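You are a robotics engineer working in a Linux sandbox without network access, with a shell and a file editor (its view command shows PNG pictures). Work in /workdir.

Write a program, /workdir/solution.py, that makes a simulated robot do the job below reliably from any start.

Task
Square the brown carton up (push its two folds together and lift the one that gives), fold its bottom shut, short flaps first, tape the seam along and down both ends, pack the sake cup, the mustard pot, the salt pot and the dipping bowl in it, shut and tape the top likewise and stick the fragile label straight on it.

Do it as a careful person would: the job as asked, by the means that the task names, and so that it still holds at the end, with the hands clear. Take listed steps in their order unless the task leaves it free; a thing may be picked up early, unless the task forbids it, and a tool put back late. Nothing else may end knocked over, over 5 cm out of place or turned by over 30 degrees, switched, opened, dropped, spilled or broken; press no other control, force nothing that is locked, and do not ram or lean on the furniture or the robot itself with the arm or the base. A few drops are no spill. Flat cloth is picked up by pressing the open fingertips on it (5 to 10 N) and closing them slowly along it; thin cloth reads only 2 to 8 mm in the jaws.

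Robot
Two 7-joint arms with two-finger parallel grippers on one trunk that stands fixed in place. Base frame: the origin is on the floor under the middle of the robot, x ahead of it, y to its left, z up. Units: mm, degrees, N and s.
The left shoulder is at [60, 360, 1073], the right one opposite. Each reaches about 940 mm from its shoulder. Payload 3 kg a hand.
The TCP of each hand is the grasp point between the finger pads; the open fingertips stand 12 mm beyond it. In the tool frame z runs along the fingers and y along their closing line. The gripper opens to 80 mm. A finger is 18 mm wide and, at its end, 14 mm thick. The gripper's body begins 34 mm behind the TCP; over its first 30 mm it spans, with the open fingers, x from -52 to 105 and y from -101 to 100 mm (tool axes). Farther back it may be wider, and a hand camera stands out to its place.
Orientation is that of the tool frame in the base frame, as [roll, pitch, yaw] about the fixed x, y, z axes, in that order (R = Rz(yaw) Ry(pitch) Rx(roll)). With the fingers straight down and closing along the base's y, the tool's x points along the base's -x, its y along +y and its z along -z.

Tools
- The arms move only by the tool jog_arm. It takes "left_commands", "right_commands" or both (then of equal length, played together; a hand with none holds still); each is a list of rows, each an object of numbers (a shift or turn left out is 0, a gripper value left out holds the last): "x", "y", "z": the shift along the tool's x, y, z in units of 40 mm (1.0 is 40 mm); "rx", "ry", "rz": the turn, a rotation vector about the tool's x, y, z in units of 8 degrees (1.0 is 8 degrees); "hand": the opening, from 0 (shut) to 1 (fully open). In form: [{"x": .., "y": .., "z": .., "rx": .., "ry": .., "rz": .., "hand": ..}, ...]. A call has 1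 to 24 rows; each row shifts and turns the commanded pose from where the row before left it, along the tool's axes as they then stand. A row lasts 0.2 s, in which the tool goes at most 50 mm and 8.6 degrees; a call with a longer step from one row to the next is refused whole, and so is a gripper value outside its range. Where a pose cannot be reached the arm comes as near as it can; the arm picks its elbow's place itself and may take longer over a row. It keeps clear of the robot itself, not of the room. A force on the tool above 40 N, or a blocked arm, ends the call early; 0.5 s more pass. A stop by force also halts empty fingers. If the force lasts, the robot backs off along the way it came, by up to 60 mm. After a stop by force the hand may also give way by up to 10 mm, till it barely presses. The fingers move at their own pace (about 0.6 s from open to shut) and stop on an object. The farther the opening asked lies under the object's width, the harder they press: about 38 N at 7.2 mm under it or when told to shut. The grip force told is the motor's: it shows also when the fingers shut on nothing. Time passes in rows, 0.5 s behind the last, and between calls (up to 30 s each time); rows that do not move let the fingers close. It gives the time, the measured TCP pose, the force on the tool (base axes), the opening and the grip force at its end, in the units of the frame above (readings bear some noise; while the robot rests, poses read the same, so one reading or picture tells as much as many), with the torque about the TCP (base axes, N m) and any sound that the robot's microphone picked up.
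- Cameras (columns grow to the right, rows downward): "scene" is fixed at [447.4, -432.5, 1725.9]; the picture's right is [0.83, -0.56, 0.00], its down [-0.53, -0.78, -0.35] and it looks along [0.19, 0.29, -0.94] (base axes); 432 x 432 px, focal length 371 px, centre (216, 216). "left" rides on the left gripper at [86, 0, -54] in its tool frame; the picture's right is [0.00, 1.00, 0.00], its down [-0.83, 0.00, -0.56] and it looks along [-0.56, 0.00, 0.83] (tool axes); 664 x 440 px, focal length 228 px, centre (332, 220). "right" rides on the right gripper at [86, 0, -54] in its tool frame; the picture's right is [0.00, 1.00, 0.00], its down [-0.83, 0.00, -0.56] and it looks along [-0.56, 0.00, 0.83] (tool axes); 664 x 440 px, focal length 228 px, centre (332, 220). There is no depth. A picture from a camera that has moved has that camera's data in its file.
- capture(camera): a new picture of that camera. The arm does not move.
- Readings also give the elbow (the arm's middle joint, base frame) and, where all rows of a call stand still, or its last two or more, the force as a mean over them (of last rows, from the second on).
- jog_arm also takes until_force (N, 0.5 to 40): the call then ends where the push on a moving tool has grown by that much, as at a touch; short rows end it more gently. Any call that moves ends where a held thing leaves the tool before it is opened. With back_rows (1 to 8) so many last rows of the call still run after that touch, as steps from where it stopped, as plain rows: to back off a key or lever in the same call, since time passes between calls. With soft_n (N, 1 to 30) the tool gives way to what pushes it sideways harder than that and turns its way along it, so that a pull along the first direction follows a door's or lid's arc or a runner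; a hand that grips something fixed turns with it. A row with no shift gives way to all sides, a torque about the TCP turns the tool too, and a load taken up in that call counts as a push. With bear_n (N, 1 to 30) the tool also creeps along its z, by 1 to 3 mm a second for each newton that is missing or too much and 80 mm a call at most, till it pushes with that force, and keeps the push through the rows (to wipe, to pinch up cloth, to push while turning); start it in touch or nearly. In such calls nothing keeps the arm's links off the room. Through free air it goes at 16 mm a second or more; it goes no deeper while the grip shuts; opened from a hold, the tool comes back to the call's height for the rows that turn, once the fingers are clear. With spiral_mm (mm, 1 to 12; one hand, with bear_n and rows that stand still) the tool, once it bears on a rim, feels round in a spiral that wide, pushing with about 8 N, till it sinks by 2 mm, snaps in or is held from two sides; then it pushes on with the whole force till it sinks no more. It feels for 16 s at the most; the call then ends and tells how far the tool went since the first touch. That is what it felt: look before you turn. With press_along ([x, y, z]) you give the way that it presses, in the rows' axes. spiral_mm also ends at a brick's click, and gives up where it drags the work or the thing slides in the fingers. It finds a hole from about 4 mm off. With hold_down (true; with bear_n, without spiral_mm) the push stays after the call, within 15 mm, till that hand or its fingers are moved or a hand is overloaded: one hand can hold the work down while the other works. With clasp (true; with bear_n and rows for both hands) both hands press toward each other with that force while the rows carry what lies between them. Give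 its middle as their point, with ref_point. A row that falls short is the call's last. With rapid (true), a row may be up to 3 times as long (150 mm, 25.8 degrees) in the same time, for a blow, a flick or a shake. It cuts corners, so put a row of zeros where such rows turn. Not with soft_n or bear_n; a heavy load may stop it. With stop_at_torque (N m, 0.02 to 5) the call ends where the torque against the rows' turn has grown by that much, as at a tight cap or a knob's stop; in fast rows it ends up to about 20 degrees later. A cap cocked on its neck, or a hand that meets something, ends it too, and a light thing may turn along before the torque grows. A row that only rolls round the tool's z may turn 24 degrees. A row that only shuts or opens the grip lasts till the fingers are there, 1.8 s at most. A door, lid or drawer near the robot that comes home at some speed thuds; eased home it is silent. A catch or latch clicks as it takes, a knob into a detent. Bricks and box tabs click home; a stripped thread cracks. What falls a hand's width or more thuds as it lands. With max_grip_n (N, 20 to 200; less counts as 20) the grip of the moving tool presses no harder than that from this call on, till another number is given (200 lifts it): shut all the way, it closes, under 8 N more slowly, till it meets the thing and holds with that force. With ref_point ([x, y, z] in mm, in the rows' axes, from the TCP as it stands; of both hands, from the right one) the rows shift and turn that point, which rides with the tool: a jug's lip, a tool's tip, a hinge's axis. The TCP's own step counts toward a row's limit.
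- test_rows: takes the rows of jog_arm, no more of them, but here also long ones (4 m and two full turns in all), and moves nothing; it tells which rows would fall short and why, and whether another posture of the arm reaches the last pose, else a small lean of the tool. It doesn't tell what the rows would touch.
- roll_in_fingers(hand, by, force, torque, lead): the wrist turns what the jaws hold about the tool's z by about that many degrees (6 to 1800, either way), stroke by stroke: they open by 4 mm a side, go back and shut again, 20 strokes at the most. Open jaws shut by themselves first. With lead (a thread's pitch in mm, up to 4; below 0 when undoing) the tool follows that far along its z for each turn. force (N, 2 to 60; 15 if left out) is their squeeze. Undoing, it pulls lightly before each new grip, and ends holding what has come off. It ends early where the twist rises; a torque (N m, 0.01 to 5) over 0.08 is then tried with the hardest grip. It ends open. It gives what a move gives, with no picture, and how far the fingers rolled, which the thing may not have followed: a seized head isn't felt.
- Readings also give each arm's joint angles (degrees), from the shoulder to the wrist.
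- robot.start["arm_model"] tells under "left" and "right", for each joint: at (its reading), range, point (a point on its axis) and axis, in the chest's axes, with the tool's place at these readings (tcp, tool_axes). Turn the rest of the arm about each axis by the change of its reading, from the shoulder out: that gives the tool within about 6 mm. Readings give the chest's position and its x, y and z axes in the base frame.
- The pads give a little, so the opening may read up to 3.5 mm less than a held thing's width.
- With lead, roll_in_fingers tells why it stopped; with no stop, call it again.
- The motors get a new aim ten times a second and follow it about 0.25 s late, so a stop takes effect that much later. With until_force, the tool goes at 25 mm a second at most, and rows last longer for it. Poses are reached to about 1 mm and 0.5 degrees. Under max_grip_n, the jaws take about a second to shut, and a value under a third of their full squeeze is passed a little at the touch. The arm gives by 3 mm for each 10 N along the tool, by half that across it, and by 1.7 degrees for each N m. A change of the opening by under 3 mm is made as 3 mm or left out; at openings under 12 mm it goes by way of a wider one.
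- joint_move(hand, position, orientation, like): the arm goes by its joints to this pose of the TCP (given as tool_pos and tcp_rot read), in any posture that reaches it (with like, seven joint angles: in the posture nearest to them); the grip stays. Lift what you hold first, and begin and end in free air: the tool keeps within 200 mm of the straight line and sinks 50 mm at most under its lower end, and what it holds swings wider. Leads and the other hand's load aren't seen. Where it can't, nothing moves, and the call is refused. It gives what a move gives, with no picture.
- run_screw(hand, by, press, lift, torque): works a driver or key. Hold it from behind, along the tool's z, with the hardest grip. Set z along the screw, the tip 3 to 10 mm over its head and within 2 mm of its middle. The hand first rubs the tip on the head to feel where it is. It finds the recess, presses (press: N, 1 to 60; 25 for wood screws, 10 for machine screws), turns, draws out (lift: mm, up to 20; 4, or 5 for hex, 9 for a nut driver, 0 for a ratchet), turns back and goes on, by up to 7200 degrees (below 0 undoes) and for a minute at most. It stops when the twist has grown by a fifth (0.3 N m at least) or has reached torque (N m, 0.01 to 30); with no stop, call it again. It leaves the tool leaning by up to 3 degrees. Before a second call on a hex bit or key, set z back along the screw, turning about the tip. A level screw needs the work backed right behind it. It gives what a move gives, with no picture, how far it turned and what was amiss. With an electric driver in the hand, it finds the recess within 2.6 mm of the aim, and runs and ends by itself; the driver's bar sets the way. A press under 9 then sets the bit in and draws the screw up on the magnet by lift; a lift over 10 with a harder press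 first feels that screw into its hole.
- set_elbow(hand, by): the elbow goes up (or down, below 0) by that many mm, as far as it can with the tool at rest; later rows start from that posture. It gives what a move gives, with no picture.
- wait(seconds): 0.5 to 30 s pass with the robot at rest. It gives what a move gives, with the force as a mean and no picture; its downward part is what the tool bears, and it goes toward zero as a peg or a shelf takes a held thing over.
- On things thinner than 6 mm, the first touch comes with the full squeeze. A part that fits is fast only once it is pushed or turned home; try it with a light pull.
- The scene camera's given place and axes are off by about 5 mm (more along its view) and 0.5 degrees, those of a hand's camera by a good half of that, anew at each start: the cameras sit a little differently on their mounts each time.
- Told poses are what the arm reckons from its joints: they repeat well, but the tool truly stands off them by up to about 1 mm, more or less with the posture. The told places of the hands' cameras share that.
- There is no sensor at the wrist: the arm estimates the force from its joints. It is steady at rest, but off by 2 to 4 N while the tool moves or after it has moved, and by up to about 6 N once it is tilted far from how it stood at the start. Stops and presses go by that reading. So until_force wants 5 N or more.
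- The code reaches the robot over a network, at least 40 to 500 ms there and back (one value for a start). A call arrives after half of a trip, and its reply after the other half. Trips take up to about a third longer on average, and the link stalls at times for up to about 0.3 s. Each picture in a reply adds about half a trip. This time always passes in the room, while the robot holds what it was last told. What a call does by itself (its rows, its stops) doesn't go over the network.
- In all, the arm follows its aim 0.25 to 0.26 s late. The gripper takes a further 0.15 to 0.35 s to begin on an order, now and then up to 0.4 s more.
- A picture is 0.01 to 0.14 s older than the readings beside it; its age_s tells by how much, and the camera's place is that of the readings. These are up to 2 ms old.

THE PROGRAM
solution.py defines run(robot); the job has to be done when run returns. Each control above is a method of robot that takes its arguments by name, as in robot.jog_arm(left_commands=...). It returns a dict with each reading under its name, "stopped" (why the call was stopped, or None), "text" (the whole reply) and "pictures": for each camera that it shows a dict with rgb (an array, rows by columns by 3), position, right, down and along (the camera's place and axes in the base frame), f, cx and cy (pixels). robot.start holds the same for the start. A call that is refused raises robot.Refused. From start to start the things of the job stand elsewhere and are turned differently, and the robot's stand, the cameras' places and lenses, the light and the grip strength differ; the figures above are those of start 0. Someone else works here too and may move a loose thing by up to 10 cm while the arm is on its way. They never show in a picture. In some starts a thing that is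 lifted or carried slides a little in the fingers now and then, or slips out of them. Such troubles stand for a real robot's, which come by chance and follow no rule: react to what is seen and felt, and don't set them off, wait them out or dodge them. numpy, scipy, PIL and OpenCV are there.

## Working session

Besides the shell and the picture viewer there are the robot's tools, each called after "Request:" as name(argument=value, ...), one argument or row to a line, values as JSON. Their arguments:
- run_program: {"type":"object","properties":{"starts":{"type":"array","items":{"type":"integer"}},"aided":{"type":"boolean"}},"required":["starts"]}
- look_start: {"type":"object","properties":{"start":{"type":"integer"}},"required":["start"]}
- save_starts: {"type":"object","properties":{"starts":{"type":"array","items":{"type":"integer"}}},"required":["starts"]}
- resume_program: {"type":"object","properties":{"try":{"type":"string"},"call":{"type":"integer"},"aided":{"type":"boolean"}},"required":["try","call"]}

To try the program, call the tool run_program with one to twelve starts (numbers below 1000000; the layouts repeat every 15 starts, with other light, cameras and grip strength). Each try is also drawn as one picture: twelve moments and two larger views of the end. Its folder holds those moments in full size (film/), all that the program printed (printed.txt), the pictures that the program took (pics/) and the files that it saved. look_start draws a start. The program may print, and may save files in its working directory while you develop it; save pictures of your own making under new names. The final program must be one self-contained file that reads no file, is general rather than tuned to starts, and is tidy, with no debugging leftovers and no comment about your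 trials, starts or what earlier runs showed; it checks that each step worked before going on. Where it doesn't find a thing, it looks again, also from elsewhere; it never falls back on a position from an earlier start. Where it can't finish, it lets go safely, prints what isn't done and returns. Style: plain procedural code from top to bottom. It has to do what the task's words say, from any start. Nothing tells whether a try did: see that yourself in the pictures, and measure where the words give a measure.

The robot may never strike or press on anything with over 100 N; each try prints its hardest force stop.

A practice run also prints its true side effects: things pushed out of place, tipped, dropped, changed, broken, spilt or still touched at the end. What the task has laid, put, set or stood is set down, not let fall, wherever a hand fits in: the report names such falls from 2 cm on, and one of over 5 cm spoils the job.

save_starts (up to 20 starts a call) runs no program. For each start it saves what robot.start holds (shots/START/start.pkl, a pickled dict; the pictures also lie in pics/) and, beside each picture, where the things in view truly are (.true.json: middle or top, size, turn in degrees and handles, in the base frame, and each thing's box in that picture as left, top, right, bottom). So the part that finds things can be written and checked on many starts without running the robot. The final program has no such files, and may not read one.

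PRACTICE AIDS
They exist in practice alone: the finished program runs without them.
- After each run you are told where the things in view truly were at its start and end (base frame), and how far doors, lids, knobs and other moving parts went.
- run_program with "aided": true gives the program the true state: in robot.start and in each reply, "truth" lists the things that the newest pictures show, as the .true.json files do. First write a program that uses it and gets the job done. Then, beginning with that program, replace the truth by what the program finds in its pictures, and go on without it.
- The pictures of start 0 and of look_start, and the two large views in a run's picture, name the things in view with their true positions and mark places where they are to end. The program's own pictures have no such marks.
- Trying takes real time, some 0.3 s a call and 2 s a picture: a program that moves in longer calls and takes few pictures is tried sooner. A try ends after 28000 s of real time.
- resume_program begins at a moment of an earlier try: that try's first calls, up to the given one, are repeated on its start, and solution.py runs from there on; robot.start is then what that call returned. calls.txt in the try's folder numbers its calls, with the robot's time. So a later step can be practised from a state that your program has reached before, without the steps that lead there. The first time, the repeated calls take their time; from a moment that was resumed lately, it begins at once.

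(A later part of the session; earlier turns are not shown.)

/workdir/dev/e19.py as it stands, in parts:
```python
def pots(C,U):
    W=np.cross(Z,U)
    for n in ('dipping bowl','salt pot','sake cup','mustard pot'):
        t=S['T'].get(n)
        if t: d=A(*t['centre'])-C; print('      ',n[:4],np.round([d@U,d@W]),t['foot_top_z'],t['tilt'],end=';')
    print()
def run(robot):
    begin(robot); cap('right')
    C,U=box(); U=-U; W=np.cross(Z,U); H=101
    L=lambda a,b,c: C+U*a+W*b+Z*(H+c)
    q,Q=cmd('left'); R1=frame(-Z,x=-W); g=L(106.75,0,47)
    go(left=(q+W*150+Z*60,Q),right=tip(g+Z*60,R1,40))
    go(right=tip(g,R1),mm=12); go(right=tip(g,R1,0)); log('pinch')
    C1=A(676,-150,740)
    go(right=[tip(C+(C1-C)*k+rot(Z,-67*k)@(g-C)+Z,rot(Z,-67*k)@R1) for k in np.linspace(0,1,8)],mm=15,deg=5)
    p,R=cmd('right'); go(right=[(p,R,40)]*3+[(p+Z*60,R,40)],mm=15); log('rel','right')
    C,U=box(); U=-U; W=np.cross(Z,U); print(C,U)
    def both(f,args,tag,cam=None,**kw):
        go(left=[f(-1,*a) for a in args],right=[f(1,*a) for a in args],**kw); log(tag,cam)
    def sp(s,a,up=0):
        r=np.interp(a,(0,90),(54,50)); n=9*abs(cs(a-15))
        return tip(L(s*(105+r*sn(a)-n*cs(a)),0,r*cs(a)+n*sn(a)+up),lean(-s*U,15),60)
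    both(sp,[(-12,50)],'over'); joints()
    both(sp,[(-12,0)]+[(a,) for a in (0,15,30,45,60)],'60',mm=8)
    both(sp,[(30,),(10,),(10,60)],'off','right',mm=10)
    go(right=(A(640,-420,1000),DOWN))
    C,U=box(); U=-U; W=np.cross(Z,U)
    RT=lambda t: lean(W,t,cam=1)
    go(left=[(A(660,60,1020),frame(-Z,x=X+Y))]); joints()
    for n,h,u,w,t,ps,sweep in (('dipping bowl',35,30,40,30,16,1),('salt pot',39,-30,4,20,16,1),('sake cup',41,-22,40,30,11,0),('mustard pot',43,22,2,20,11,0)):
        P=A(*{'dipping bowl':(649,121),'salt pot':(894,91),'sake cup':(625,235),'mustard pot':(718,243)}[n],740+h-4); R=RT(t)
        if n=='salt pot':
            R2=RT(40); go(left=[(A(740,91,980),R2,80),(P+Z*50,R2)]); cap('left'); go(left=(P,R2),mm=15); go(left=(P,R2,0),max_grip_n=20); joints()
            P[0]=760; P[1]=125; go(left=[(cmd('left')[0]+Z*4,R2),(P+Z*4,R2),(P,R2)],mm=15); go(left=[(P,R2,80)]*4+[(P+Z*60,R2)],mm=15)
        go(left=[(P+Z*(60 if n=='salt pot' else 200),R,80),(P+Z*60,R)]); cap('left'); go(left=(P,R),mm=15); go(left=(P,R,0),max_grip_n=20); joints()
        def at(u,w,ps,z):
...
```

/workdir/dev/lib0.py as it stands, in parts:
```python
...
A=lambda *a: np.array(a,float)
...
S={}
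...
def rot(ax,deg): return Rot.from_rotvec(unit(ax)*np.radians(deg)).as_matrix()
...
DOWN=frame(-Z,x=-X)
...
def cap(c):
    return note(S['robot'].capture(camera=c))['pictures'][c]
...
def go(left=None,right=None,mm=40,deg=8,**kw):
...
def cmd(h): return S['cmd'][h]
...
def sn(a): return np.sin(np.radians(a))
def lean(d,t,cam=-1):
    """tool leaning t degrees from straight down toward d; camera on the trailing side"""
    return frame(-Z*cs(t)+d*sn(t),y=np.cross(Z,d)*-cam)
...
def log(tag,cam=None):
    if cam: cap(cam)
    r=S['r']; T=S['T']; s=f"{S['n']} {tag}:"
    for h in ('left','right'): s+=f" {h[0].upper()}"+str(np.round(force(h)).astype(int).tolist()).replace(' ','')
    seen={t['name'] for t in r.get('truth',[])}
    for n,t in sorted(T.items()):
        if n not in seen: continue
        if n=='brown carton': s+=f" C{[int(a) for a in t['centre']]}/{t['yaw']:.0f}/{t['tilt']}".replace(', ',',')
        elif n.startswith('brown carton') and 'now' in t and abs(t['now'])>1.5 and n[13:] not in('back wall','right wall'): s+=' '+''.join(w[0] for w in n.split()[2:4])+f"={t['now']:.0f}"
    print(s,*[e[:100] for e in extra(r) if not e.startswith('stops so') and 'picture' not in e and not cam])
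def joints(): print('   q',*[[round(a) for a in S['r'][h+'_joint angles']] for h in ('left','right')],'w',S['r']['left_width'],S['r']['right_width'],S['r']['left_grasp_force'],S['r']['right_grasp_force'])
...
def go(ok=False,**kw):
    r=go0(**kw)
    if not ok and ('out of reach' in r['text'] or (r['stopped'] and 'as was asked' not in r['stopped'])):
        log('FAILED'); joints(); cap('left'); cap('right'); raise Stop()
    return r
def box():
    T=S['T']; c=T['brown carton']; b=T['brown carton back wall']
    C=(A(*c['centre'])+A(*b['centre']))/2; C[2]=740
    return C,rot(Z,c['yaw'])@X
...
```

View /workdir/v/a.png

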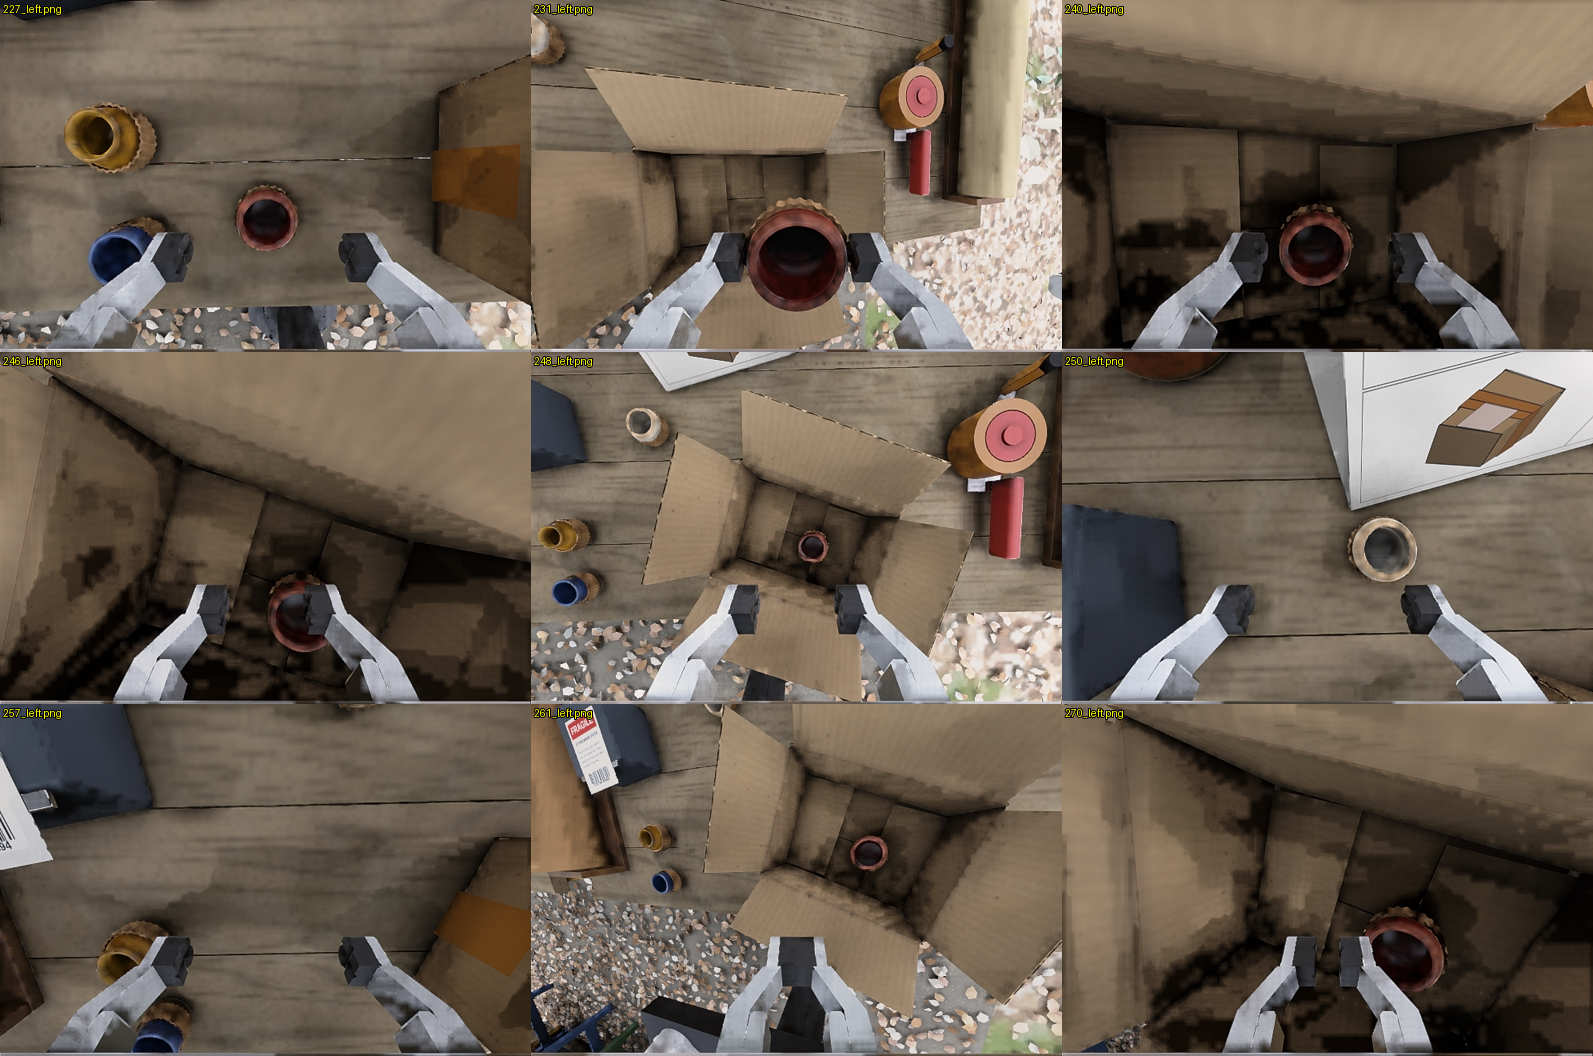

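```bash
cd /workdir/dev; python3 - <<'E'
s=open('e19.py').read()
s=s.replace("C1=A(676,-150,740)","C1=A(676,-200,740)")
s=s.replace("if t: d=A(*t['centre'])-C; print('      ',n[:4],np.round([d@U,d@W]),t['foot_top_z'],t['tilt'],end=';')","d=A(*t['centre'])-box()[0]\n        if abs(d@U)<120: print('      ',n[:4],np.round([d@U,d@W,d[2]]),t['tilt'],end=';')")
a=s.index("    RT=lambda t")
s=s[:a]+'''    def tool(az,t): return lean(rot(Z,az)@X,t,cam=1)
    def turn(h,p,a0,a1,t0,t1,o=None):
        q=cmd(h)[0]; return [(q+(p-q)*k,tool(a0+(a1-a0)*k,t0+(t1-t0)*k),o) for k in (.25,.5,.75,1)]
    T=A(650,110,0); LH=A(560,380,1000)
    go(left=(LH,DOWN))
    for n,h,u,w,t,ps,sweep in (('dipping bowl',35,32,-40,30,17,1),('salt pot',39,-32,-40,30,17,1),('sake cup',41,0,-43,30,0,0),('mustard pot',43,38,2,20,18,0)):
        if n!='dipping bowl':
            az,tl=(0,35) if n=='salt pot' else (180,0); R=tool(az,tl)
            P=A(*S['T'][n]['centre']); P[2]=740+h-8
            go(left=turn('left',P+Z*130,180,az,0,tl,80)+[(P+Z*60,R)],right=(A(600,-300,1050),DOWN)); cap('left')
            P=A(*S['T'][n]['centre']); P[2]=740+h-8; T[2]=P[2]
            go(left=[(P+Z*50,R),(P,R)],mm=15); go(left=(P,R,0),max_grip_n=20)
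            go(left=[(P+Z*55,R),(T+Z*55,R),(T,R)],mm=15); go(left=(T,R,80)); go(left=[(T+Z*130,R)]); go(left=turn('left',LH,az,180,tl,0))
        P=A(*S['T'][n]['centre']); P[2]=740+h-4; R=tool(130,t)
        go(right=turn('right',P+Z*220,180,130,0,t,80)+[(P+Z*60,R)]); cap('right')
        P=A(*S['T'][n]['centre']); P[2]=740+h-4
        go(right=[(P+Z*50,R),(P,R)],mm=15); go(right=(P,R,0),max_grip_n=20); joints()
        R1=lean(-W,t,cam=1)
        def at(u,w,ps,z):
            Q=rot(W,-np.sign(u)*ps); return C+U*u+W*w+Z*(7+14*sn(ps))+Q@Z*z,Q@R1
        p,Q=at(u,w,ps,h-4)
        go(right=[(P+Z*200,R),(p+Z*190+W*24,Q)],mm=30); log('above','right')
        for z in (60,30,10,0): go(right=(p+Z*z+W*z/8,Q),mm=10); log(f'z{z}')
        pots(C,U); joints()
        o=S['r']['right_width']+12; go(right=(p,Q,o)); go(right=(p+Z*30,Q),mm=10); log('rel'); pots(C,U)
        if sweep:
            s=np.sign(u)
            def sw(ps,z,o):
                Q=rot(W,-s*ps); return C+W*w+Z*(z+60)-Q@Z*60,Q@R1,o
            go(right=[sw(-12,75,0)]*3); go(right=sw(-12,44,0),mm=8); log('in'); go(right=sw(8,44,0),deg=4); log('roll')
            go(right=[sw(8,44,o) for o in range(6,49,6)]); log('open'); go(right=sw(0,80,40),mm=10); pots(C,U)
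        p,Q=cmd('right'); go(right=(p+Z*170+W*20,Q),mm=20); log('out','right'); pots(C,U)
'''
open('e20.py','w').write(s)
s=open('lib0.py').read()
s=s.replace("abs(t['now'])>1.5 and","abs(t['now'])>1.5 and not ('bottom' in n and abs(t['now']-90)<1) and")
open('lib0.py','w').write(s)
E
./mk lib0.py e20.py
```

```text
built
```

Request:
resume_program(
  try="031_start13",
  call=166,
  aided=true,
)

```text
start 13: the program ran to its end; ended at 502 s after 38 calls; force stops 0; side effects: none; picture: runs/036_start13/film.png
truly, at the start (base frame, mm): brown carton middle [731.0, -73.0, 742.0], turned -93.0 degrees; sake cup middle [625.0, 235.0, 760.0], turned 134.0 degrees; brown carton inside top [686.0, -71.0, 818.0], turned -93.0 degrees; mustard pot middle [718.0, 243.0, 761.0], turned -49.0 degrees; salt pot middle [894.0, 91.0, 759.0], turned -24.0 degrees; dipping bowl middle [649.0, 121.0, 757.0], turned 172.0 degrees; fragile label middle [862.0, 282.0, 815.0], turned -81.0 degrees; brown carton back bottom flap middle [634.0, -218.0, 751.0], turned to 0.0 degrees (shut 90.0, open 0.0); brown carton front bottom flap middle [642.0, -68.0, 742.0], turned to 0.0 degrees (shut 90.0, open 0.0); brown carton left bottom flap middle [648.0, -39.0, 748.0], turned to 0.0 degrees (shut 90.0, open 0.0); brown carton back wall middle [723.0, -223.0, 751.0], turned to 178.0 degrees (shut 90.0, open 0.0); brown carton left wall middle [733.0, -43.0, 748.0], turned to 2.0 degrees (shut 90.0, open 0.0); brown carton back top flap middle [811.0, -228.0, 751.0], turned to 0.0 degrees (shut 90.0, open 0.0); label feeder middle [887.0, 286.0, 777.0], turned -81.0 degrees; brown carton left top flap middle [817.0, -48.0, 748.0], turned to 0.0 degrees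 (shut 90.0, open 0.0); brown carton front top flap middle [820.0, -78.0, 742.0], turned to 0.0 degrees (shut 90.0, open 0.0)
truly, at the end (base frame, mm): brown carton middle [602.0, -200.0, 792.0], turned 89.0 degrees; sake cup middle [625.0, 235.0, 760.0], turned 134.0 degrees; brown carton inside top [678.0, -202.0, 748.0], turned 89.0 degrees; mustard pot middle [718.0, 243.0, 761.0], turned -49.0 degrees; salt pot middle [923.0, 46.0, 759.0], turned -24.0 degrees; dipping bowl middle [642.0, -268.0, 765.0], turned -134.0 degrees; fragile label middle [862.0, 282.0, 815.0], turned -81.0 degrees; brown carton left top flap middle [677.0, -322.0, 873.0], turned to -26.6 degrees (shut 90.0, open 0.0); brown carton front top flap middle [576.0, -199.0, 871.0], turned to -42.4 degrees (shut 90.0, open 0.0); label feeder middle [887.0, 286.0, 777.0], turned -81.0 degrees; carton leaflet middle [1106.0, -112.0, 873.0], turned -75.0 degrees; brown carton left wall middle [676.0, -305.0, 792.0], turned to 87.4 degrees (shut 90.0, open 0.0); brown carton right top flap middle [681.0, -75.0, 873.0], turned to -26.2 degrees (shut 90.0, open 0.0); brown carton back top flap middle [781.0, -197.0, 871.0], turned to -41.9 degrees (shut 90.0, open 0.0); brown carton right wall middle [681.0, -91.0, 792.0], turned to 87.4 degrees (shut 90.0, open 0.0); brown carton back wall middle [755.0, -197.0, 792.0], turned to 92.6 degrees (shut 90.0, open 0.0)
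truly, parts that move: brown carton back bottom flap turns from 90 (shut) to 0 (open) degrees: 0 at the start, 0 to 90.2 on the way, 90.2 at the end; brown carton front bottom flap turns from 90 (shut) to 0 (open) degrees: 0 at the start, 0 to 90.1 on the way, 90.1 at the end; brown carton left bottom flap turns from 90 (shut) to 0 (open) degrees: 0 at the start, 0 to 89.9 on the way, 89.9 at the end; brown carton back wall turns from 90 (shut) to 0 (open) degrees: 178 at the start, 92.5 to 178 on the way, 92.6 at the end; brown carton left wall turns from 90 (shut) to 0 (open) degrees: 2 at the start, 2 to 87.5 on the way, 87.4 at the end; brown carton back top flap turns from 90 (shut) to 0 (open) degrees: 0 at the start, -42.2 to 0 on the way, -41.9 at the end; brown carton left top flap turns from 90 (shut) to 0 (open) degrees: 0 at the start, -57.5 to 0.1 on the way, -26.6 at the end; brown carton front top flap turns from 90 (shut) to 0 (open) degrees: 0 at the start, -45 to 0 on the way, -42.4 at the end
4 pinch: L[0,-2,1] R[-1,0,0] C[651,-167,792]/158/90 bt=-42 ft=-42 lw=88
7 rel: L[0,-2,1] R[0,-1,0] C[603,-203,792]/91/90 bt=-42 ft=-42 lw=88
[ 680. -199.  740.] [ 0.01745241 -0.9998477  -0.        ]
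8 over: L[0,-2,-1] R[0,-1,-1] C[603,-203,792]/91/90 bt=-42 ft=-42 lw=88
   q [28, 44, 10, 74, 7, 54, -58] [-22, 23, 28, 110, 6, 49, -91] w 59.8 60.2 0.1 0.0
9 60: L[0,-3,3] R[0,0,2] C[602,-200,792]/89/90 bt=-42 ft=-42 lt=-58 lw=88 rt=-56
11 off: L[-1,-2,0] R[-2,-1,0] C[602,-200,792]/89/90 bt=-42 ft=-42 lt=-27 lw=88 rt=-26
   q [11, -3, -14, 133, -1, 50, -2] [22, 69, 20, 59, 13, 60, 73] w 59.8 53.0 0.0 16.8
19 above: L[0,-1,2] R[1,-2,1] C[602,-200,792]/89/90 bt=-42 ft=-42 lt=-27 lw=88 rt=-26
20 z60: L[-1,-1,2] R[2,-2,2] C[602,-200,792]/89/90 bt=-42 ft=-42 lt=-27 lw=88
21 z30: L[0,-1,2] R[1,-2,1] C[602,-200,792]/89/90 ft=-42 lt=-27 lw=88
22 z10: L[-1,-1,2] R[1,-2,1] C[602,-200,792]/89/90 ft=-42 lt=-27 lw=88
23 z0: L[-1,-1,2] R[1,1,6] C[602,-200,792]/88/90 ft=-45 lt=-27 lw=87
       dipp [ 25. -37.  30.] 17;
   q [11, -3, -13, 133, -1, 50, -2] [5, 53, 14, 81, -17, 82, 30] w 59.8 53.0 0.1 16.5
25 rel: L[-1,-1,2] R[-1,-3,1] C[602,-200,792]/88/90 ft=-42 lt=-27 lw=88
       dipp [ 27. -37.  24.] 12;
27 in: L[-1,0,1] R[0,-4,4] C[602,-200,792]/89/90 ft=-42 lw=87 rt=-26
28 roll: L[-1,0,2] R[0,-2,2] C[602,-199,792]/89/90 ft=-42 lt=-27 lw=87
29 open: L[-1,0,2] R[0,-2,2] C[602,-200,792]/89/90 ft=-42 lt=-27 lw=87
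       dipp [ 70. -35.  25.] 0;
32 out: L[-1,0,2] R[2,-2,1] C[602,-200,792]/89/90 bt=-42 ft=-42 lt=-27 lw=87 rt=-26
       dipp [ 70. -35.  25.] 0;
!! left hand out of reach, approached as far as the arm can: row 2 (row 2: the arm is stretched; short by 3.0 mm and 0.0 degrees) stops so far: 1, the hardest at 53 N
36 FAILED: L[-1,-2,-1] R[0,-1,2] C[602,-200,792]/89/90 bt=-42 ft=-42 lt=-27 lw=87 rt=-26 left hand out of reach, approached as far as the arm can: row 2 (row 2: the arm is stretched; short 
   q [17, 86, 12, 25, -32, 38, -146] [-13, 1, 20, 121, 0, 58, 7] w 79.6 40.1 0.2 0.0
stopped
```

```bash
cd /workdir/dev; sed -i "s/az,tl=(0,35) if/az,tl=(-18,42) if/" e20.py; ./mk lib0.py e20.py
```

```text
built
```

Request:
resume_program(
  try="031_start13",
  call=166,
  aided=true,
)

```text
start 13: the program ran to its end; ended at 505 s after 38 calls; force stops 0; side effects: none; picture: runs/037_start13/film.png
truly, at the start (base frame, mm): brown carton middle [731.0, -73.0, 742.0], turned -93.0 degrees; sake cup middle [625.0, 235.0, 760.0], turned 134.0 degrees; brown carton inside top [686.0, -71.0, 818.0], turned -93.0 degrees; mustard pot middle [718.0, 243.0, 761.0], turned -49.0 degrees; salt pot middle [894.0, 91.0, 759.0], turned -24.0 degrees; dipping bowl middle [649.0, 121.0, 757.0], turned 172.0 degrees; fragile label middle [862.0, 282.0, 815.0], turned -81.0 degrees; brown carton back bottom flap middle [634.0, -218.0, 751.0], turned to 0.0 degrees (shut 90.0, open 0.0); brown carton front bottom flap middle [642.0, -68.0, 742.0], turned to 0.0 degrees (shut 90.0, open 0.0); brown carton left bottom flap middle [648.0, -39.0, 748.0], turned to 0.0 degrees (shut 90.0, open 0.0); brown carton back wall middle [723.0, -223.0, 751.0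], turned to 178.0 degrees (shut 90.0, open 0.0); brown carton left wall middle [733.0, -43.0, 748.0], turned to 2.0 degrees (shut 90.0, open 0.0); brown carton back top flap middle [811.0, -228.0, 751.0], turned to 0.0 degrees (shut 90.0, open 0.0); label feeder middle [887.0, 286.0, 777.0], turned -81.0 degrees; brown carton left top flap middle [817.0, -48.0, 748.0], turned to 0.0 degrees (shut 90.0, open 0.0); brown carton front top flap middle [820.0, -78.0, 742.0], turned to 0.0 degrees (shut 90.0, open 0.0)
truly, at the end (base frame, mm): brown carton middle [602.0, -199.0, 792.0], turned 89.0 degrees; sake cup middle [625.0, 235.0, 760.0], turned 134.0 degrees; brown carton inside top [678.0, -201.0, 748.0], turned 89.0 degrees; mustard pot middle [718.0, 243.0, 761.0], turned -49.0 degrees; salt pot middle [923.0, 46.0, 759.0], turned -24.0 degrees; dipping bowl middle [639.0, -268.0, 765.0], turned -135.0 degrees; fragile label middle [862.0, 282.0, 815.0], turned -81.0 degrees; brown carton left top flap middle [677.0, -321.0, 873.0], turned to -26.6 degrees (shut 90.0, open 0.0); brown carton front top flap middle [576.0, -198.0, 871.0], turned to -42.4 degrees (shut 90.0, open 0.0); label feeder middle [887.0, 286.0, 777.0], turned -81.0 degrees; carton leaflet middle [1106.0, -112.0, 873.0], turned -75.0 degrees; brown carton left wall middle [676.0, -304.0, 792.0], turned to 87.4 degrees (shut 90.0, open 0.0); brown carton right top flap middle [680.0, -74.0, 873.0], turned to -26.2 degrees (shut 90.0, open 0.0); brown carton back top flap middle [781.0, -196.0, 871.0], turned to -41.9 degrees (shut 90.0, open 0.0); brown carton right wall middle [681.0, -91.0, 792.0], turned to 87.4 degrees (shut 90.0, open 0.0); brown carton back wall middle [755.0,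 -196.0, 792.0], turned to 92.6 degrees (shut 90.0, open 0.0)
truly, parts that move: brown carton back bottom flap turns from 90 (shut) to 0 (open) degrees: 0 at the start, 0 to 90.2 on the way, 90.2 at the end; brown carton front bottom flap turns from 90 (shut) to 0 (open) degrees: 0 at the start, 0 to 90.1 on the way, 90.1 at the end; brown carton left bottom flap turns from 90 (shut) to 0 (open) degrees: 0 at the start, 0 to 89.9 on the way, 89.9 at the end; brown carton back wall turns from 90 (shut) to 0 (open) degrees: 178 at the start, 92.5 to 178 on the way, 92.6 at the end; brown carton left wall turns from 90 (shut) to 0 (open) degrees: 2 at the start, 2 to 87.5 on the way, 87.4 at the end; brown carton back top flap turns from 90 (shut) to 0 (open) degrees: 0 at the start, -42.2 to 0 on the way, -41.9 at the end; brown carton left top flap turns from 90 (shut) to 0 (open) degrees: 0 at the start, -57.5 to 0.1 on the way, -26.6 at the end; brown carton front top flap turns from 90 (shut) to 0 (open) degrees: 0 at the start, -44.9 to 0 on the way, -42.4 at the end
4 pinch: L[0,-2,1] R[-1,0,0] C[651,-167,792]/158/90 bt=-42 ft=-42 lw=88
7 rel: L[0,-2,1] R[0,-1,0] C[603,-203,792]/91/90 bt=-42 ft=-42 lw=88
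[ 680. -199.  740.] [ 0.01745241 -0.9998477  -0.        ]
8 over: L[0,-2,-1] R[0,-1,-1] C[603,-203,792]/91/90 bt=-42 ft=-42 lw=88
   q [28, 44, 10, 74, 7, 54, -58] [-22, 23, 28, 110, 6, 49, -91] w 59.8 60.2 0.1 0.0
9 60: L[0,-3,3] R[0,0,2] C[602,-200,792]/89/90 bt=-42 ft=-42 lt=-58 lw=88 rt=-56
11 off: L[-1,-2,0] R[-2,-1,-1] C[602,-200,792]/89/90 bt=-42 ft=-42 lt=-27 lw=88 rt=-26
   q [11, -3, -13, 133, -1, 49, -2] [22, 69, 20, 58, 13, 60, 73] w 59.8 53.0 0.1 16.8
19 above: L[0,-1,0] R[2,-1,1] C[602,-200,792]/89/90 bt=-42 ft=-42 lt=-27 lw=88 rt=-26
20 z60: L[0,-1,0] R[1,-2,1] C[602,-200,792]/89/90 bt=-42 ft=-42 lt=-27 lw=88
21 z30: L[0,-1,0] R[0,-2,1] C[602,-200,792]/89/90 ft=-42 lt=-27 lw=88
22 z10: L[0,-1,0] R[0,-4,1] C[602,-200,792]/89/90 ft=-42 lt=-27 lw=88
23 z0: L[0,-1,0] R[0,-2,7] C[602,-201,792]/88/90 ft=-45 lt=-27 lw=87
       dipp [ 25. -37.  28.] 18;
   q [11, -3, -13, 133, -1, 49, -2] [6, 53, 13, 81, -16, 82, 29] w 59.8 52.7 0.0 20.8
25 rel: L[0,-1,0] R[1,-1,1] C[602,-201,792]/88/90 ft=-42 lt=-27 lw=88
       dipp [ 27. -38.  24.] 13;
27 in: L[-1,-2,0] R[0,-2,1] C[602,-199,792]/89/90 ft=-42 lw=87 rt=-26
28 roll: L[-1,-2,0] R[0,-2,2] C[602,-199,792]/89/90 ft=-42 lt=-27 lw=87
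29 open: L[-1,-2,0] R[0,-2,1] C[602,-199,792]/89/90 ft=-42 lt=-27 lw=87
       dipp [ 71. -38.  25.] 0;
32 out: L[-1,-2,-1] R[0,0,0] C[602,-199,792]/89/90 bt=-42 ft=-42 lt=-27 lw=87 rt=-26
       dipp [ 71. -38.  25.] 0;
!! left hand out of reach, approached as far as the arm can: row 4 (row 4: the arm is stretched; short by 14.0 mm and 0.0 degrees) stops so far: 1, the hardest at 53 N
36 FAILED: L[-2,-2,-2] R[1,-2,0] C[602,-199,792]/89/90 bt=-42 ft=-42 lt=-27 lw=87 rt=-26 left hand out of reach, approached as far as the arm can: row 4 (row 4: the arm is stretched; short 
   q [16, 89, 12, 26, -18, 24, -172] [-13, 1, 19, 121, 0, 58, 6] w 79.6 39.8 0.0 0.0
stopped
```

```bash
cd /workdir; ls; ls dev; cat dev/lib0.py; cat dev/tail0.py; cat dev/mk
```

```text
__pycache__
dev
pics
runs
shots
solution.py
start0
v
e1.py
e10.py
e11.py
e12.py
e13.py
e14.py
e15.py
e16.py
e17.py
e18.py
e19.py
e2.py
e20.py
e3.py
e4.py
e5.py
e6.py
e7.py
e8.py
e9.py
k2.py
kin.py
last
lay.py
lib0.py
mk
mont.py
tail0.py
vis.py
import numpy as np, cv2, pickle, json
from scipy.spatial.transform import Rotation as Rot
A=lambda *a: np.array(a,float)
X,Y,Z=np.eye(3)
S={}
def unit(v): v=np.asarray(v,float); return v/np.linalg.norm(v)
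def rot(ax,deg): return Rot.from_rotvec(unit(ax)*np.radians(deg)).as_matrix()
def frame(z,x=None,y=None):
    z=unit(z)
    if x is not None:
        y=unit(np.cross(z,x)); x=np.cross(y,z)
    else:
        x=unit(np.cross(y,z)); y=np.cross(z,x)
    return np.column_stack([x,y,z])
DOWN=frame(-Z,x=-X)
def begin(robot):
    S['robot']=robot; S['r']=robot.start; S['n']=0; S['T']={}
    note(robot.start); S['n']=0; S['cmd']={h:pose(h) for h in ('left','right')}
def note(r):
    S['n']+=1
    if 'left_tool_pos' in r: S['r']=r
    for t in r.get('truth',[]) or []:
        if isinstance(t,dict): S['T'][t['name']]=t
    return r
def pose(h):
    r=S['r']; return np.array(r[h+'_tool_pos'],float),Rot.from_euler('xyz',r[h+'_tcp_rot'],degrees=True).as_matrix()
def force(h): return np.array(S['r'][h+'_force'],float)
def say(tag=''):
    r=S['r']
    print(f"[{S['n']}] {tag} t={r['time_s']} stop={r['stopped']}")
    for h in ('left','right'):
        print('    ',h[0],r[h+'_tool_pos'],r[h+'_tcp_rot'],'F',r[h+'_force'],'w',r[h+'_width'],r[h+'_grasp_force'],'q',[round(a) for a in r[h+'_joint angles']])
KNOWN=('stopped','text','time_s','pictures','truth','chest position','chest axes')
def extra(r):
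    return [l for l in r['text'].split('\n') if not (l.startswith(('time_s','left_','right_','chest')) or 'joints allow' in l)]
def brief(tag='',hs='lr'):
    r=S['r']; s=f"[{S['n']}] {tag} t={r['time_s']:.0f}"
    for h in ('left','right'):
        if h[0] in hs: s+=f" {h[0].upper()}{r[h+'_tool_pos']} F{r[h+'_force']} w{r[h+'_width']}"
    print(s,*[e[:110] for e in extra(r) if not e.startswith('stops so')])
def cstate():
    T={t['name']:t for t in S['r'].get('truth',[])}
    s='      '
    for n,t in sorted(T.items()):
        if n=='brown carton': s+=f"C{t['centre']} yaw{t['yaw']} tilt{t['tilt']} "
        elif n=='brown carton inside': s+=f"in{t['top']}/{t['yaw']} "
        elif n.startswith('brown carton'): s+=''.join(w[0] for w in n.split()[2:])+f"={t['now']:.0f} "
    print(s)
def cap(c):
    return note(S['robot'].capture(camera=c))['pictures'][c]
def torows(start,poses):
    rows=[]; p0,R0=start
    for q in poses:
        p,R=q[0],q[1]
        d=R0.T@(p-p0)/40; w=Rot.from_matrix(R0.T@R).as_rotvec(degrees=True)/8
        row=dict(zip(('x','y','z','rx','ry','rz'),map(float,[*d,*w])))
        if len(q)>2 and q[2] is not None: row['hand']=float(np.clip(q[2]/80,0,1))
        rows.append(row); p0,R0=p,R
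    return rows
def nsteps(a,b,mm,deg):
    return max(1,int(np.ceil(max(np.linalg.norm(b[0]-a[0])/mm,np.degrees(Rot.from_matrix(a[1].T@b[1]).magnitude())/deg))))
def interp(a,b,n):
    w=Rot.from_matrix(a[1].T@b[1]).as_rotvec()
    g=b[2] if len(b)>2 else None
    return [(a[0]+(b[0]-a[0])*k/n,a[1]@Rot.from_rotvec(w*k/n).as_matrix(),g) for k in range(1,n+1)]
def go(left=None,right=None,mm=40,deg=8,**kw):
    W={h:(w if isinstance(w,list) else [w]) for h,w in (('left',left),('right',right)) if w is not None}
    m=max(len(w) for w in W.values())
    cur={h:S['cmd'][h] for h in W}; P={h:[] for h in W}
    for i in range(m):
        nx={h:w[min(i,len(w)-1)] for h,w in W.items()}
        n=max(nsteps(cur[h],nx[h],mm,deg) for h in W)
        for h in W: P[h]+=interp(cur[h],nx[h],n)
        cur=nx
    rows={h:torows(S['cmd'][h],P[h]) for h in W}
    n=len(next(iter(rows.values())))
    for i in range(0,n,24):
        r=note(S['robot'].jog_arm(**{h+'_commands':rows[h][i:i+24] for h in W},**kw))
        if r['stopped'] or 'out of reach' in r['text'] or kw.get('bear_n') or kw.get('soft_n'):
            S['cmd']={h:pose(h) for h in ('left','right')}
            if 'out of reach' in r['text']: print('!!',*extra(r))
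            if r['stopped'] or 'out of reach' in r['text']: break
        else:
            for h in W: S['cmd'][h]=P[h][min(i+24,n)-1][:2]
    return r
def campose(eye,target,pitch_off=20,up=None):
    """tool pose whose camera stands at eye and sees target pitch_off above the picture's centre"""
    d=unit(np.asarray(target,float)-eye)
    y=unit(np.cross(Z,d)) if up is None else unit(np.cross(up,d))
    z=rot(y,34.2-pitch_off)@d
    R=frame(z,y=y)
    return np.asarray(eye,float)-R@A(86,0,-54),R

def cmd(h): return S['cmd'][h]
def rad(a): return np.radians(a)
def cs(a): return np.cos(np.radians(a))
def sn(a): return np.sin(np.radians(a))
def lean(d,t,cam=-1):
    """tool leaning t degrees from straight down toward d; camera on the trailing side"""
    return frame(-Z*cs(t)+d*sn(t),y=np.cross(Z,d)*-cam)
def tip(p,R,w=None,off=(0,0,12)):
    return (np.asarray(p,float)-R@A(*off),R,w)
def other(h): return 'left' if h=='right' else 'right'
def log(tag,cam=None):
    if cam: cap(cam)
    r=S['r']; T=S['T']; s=f"{S['n']} {tag}:"
    for h in ('left','right'): s+=f" {h[0].upper()}"+str(np.round(force(h)).astype(int).tolist()).replace(' ','')
    seen={t['name'] for t in r.get('truth',[])}
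    for n,t in sorted(T.items()):
        if n not in seen: continue
        if n=='brown carton': s+=f" C{[int(a) for a in t['centre']]}/{t['yaw']:.0f}/{t['tilt']}".replace(', ',',')
        elif n.startswith('brown carton') and 'now' in t and abs(t['now'])>1.5 and not ('bottom' in n and abs(t['now']-90)<1) and n[13:] not in('back wall','right wall'): s+=' '+''.join(w[0] for w in n.split()[2:4])+f"={t['now']:.0f}"
    print(s,*[e[:100] for e in extra(r) if not e.startswith('stops so') and 'picture' not in e and not cam])
def joints(): print('   q',*[[round(a) for a in S['r'][h+'_joint angles']] for h in ('left','right')],'w',S['r']['left_width'],S['r']['right_width'],S['r']['left_grasp_force'],S['r']['right_grasp_force'])
class Stop(Exception): pass
go0=go
def go(ok=False,**kw):
    r=go0(**kw)
    if not ok and ('out of reach' in r['text'] or (r['stopped'] and 'as was asked' not in r['stopped'])):
        log('FAILED'); joints(); cap('left'); cap('right'); raise Stop()
    return r
def box():
    T=S['T']; c=T['brown carton']; b=T['brown carton back wall']
    C=(A(*c['centre'])+A(*b['centre']))/2; C[2]=740
    return C,rot(Z,c['yaw'])@X
GA=-55
def gunpose(roller,t,lam,up=Z):
    f=-up*cs(lam)-t*sn(lam); b=-t*cs(lam)+up*sn(lam); n=np.cross(f,b)
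    return roller+f*(GA-143)+b*33,frame(-n,y=b)
def gstate():
    for t in S['r'].get('truth',[]):
        if 'tape' in t['name']: print('      ',{k:v for k,v in t.items() if k!='box'})
run0=run
def run(robot):
    try: run0(robot)
    except Stop: print('stopped')
#!/bin/bash
cd /workdir/dev; cat "$@" tail0.py > ../solution.py && python3 -m py_compile ../solution.py && echo built
```

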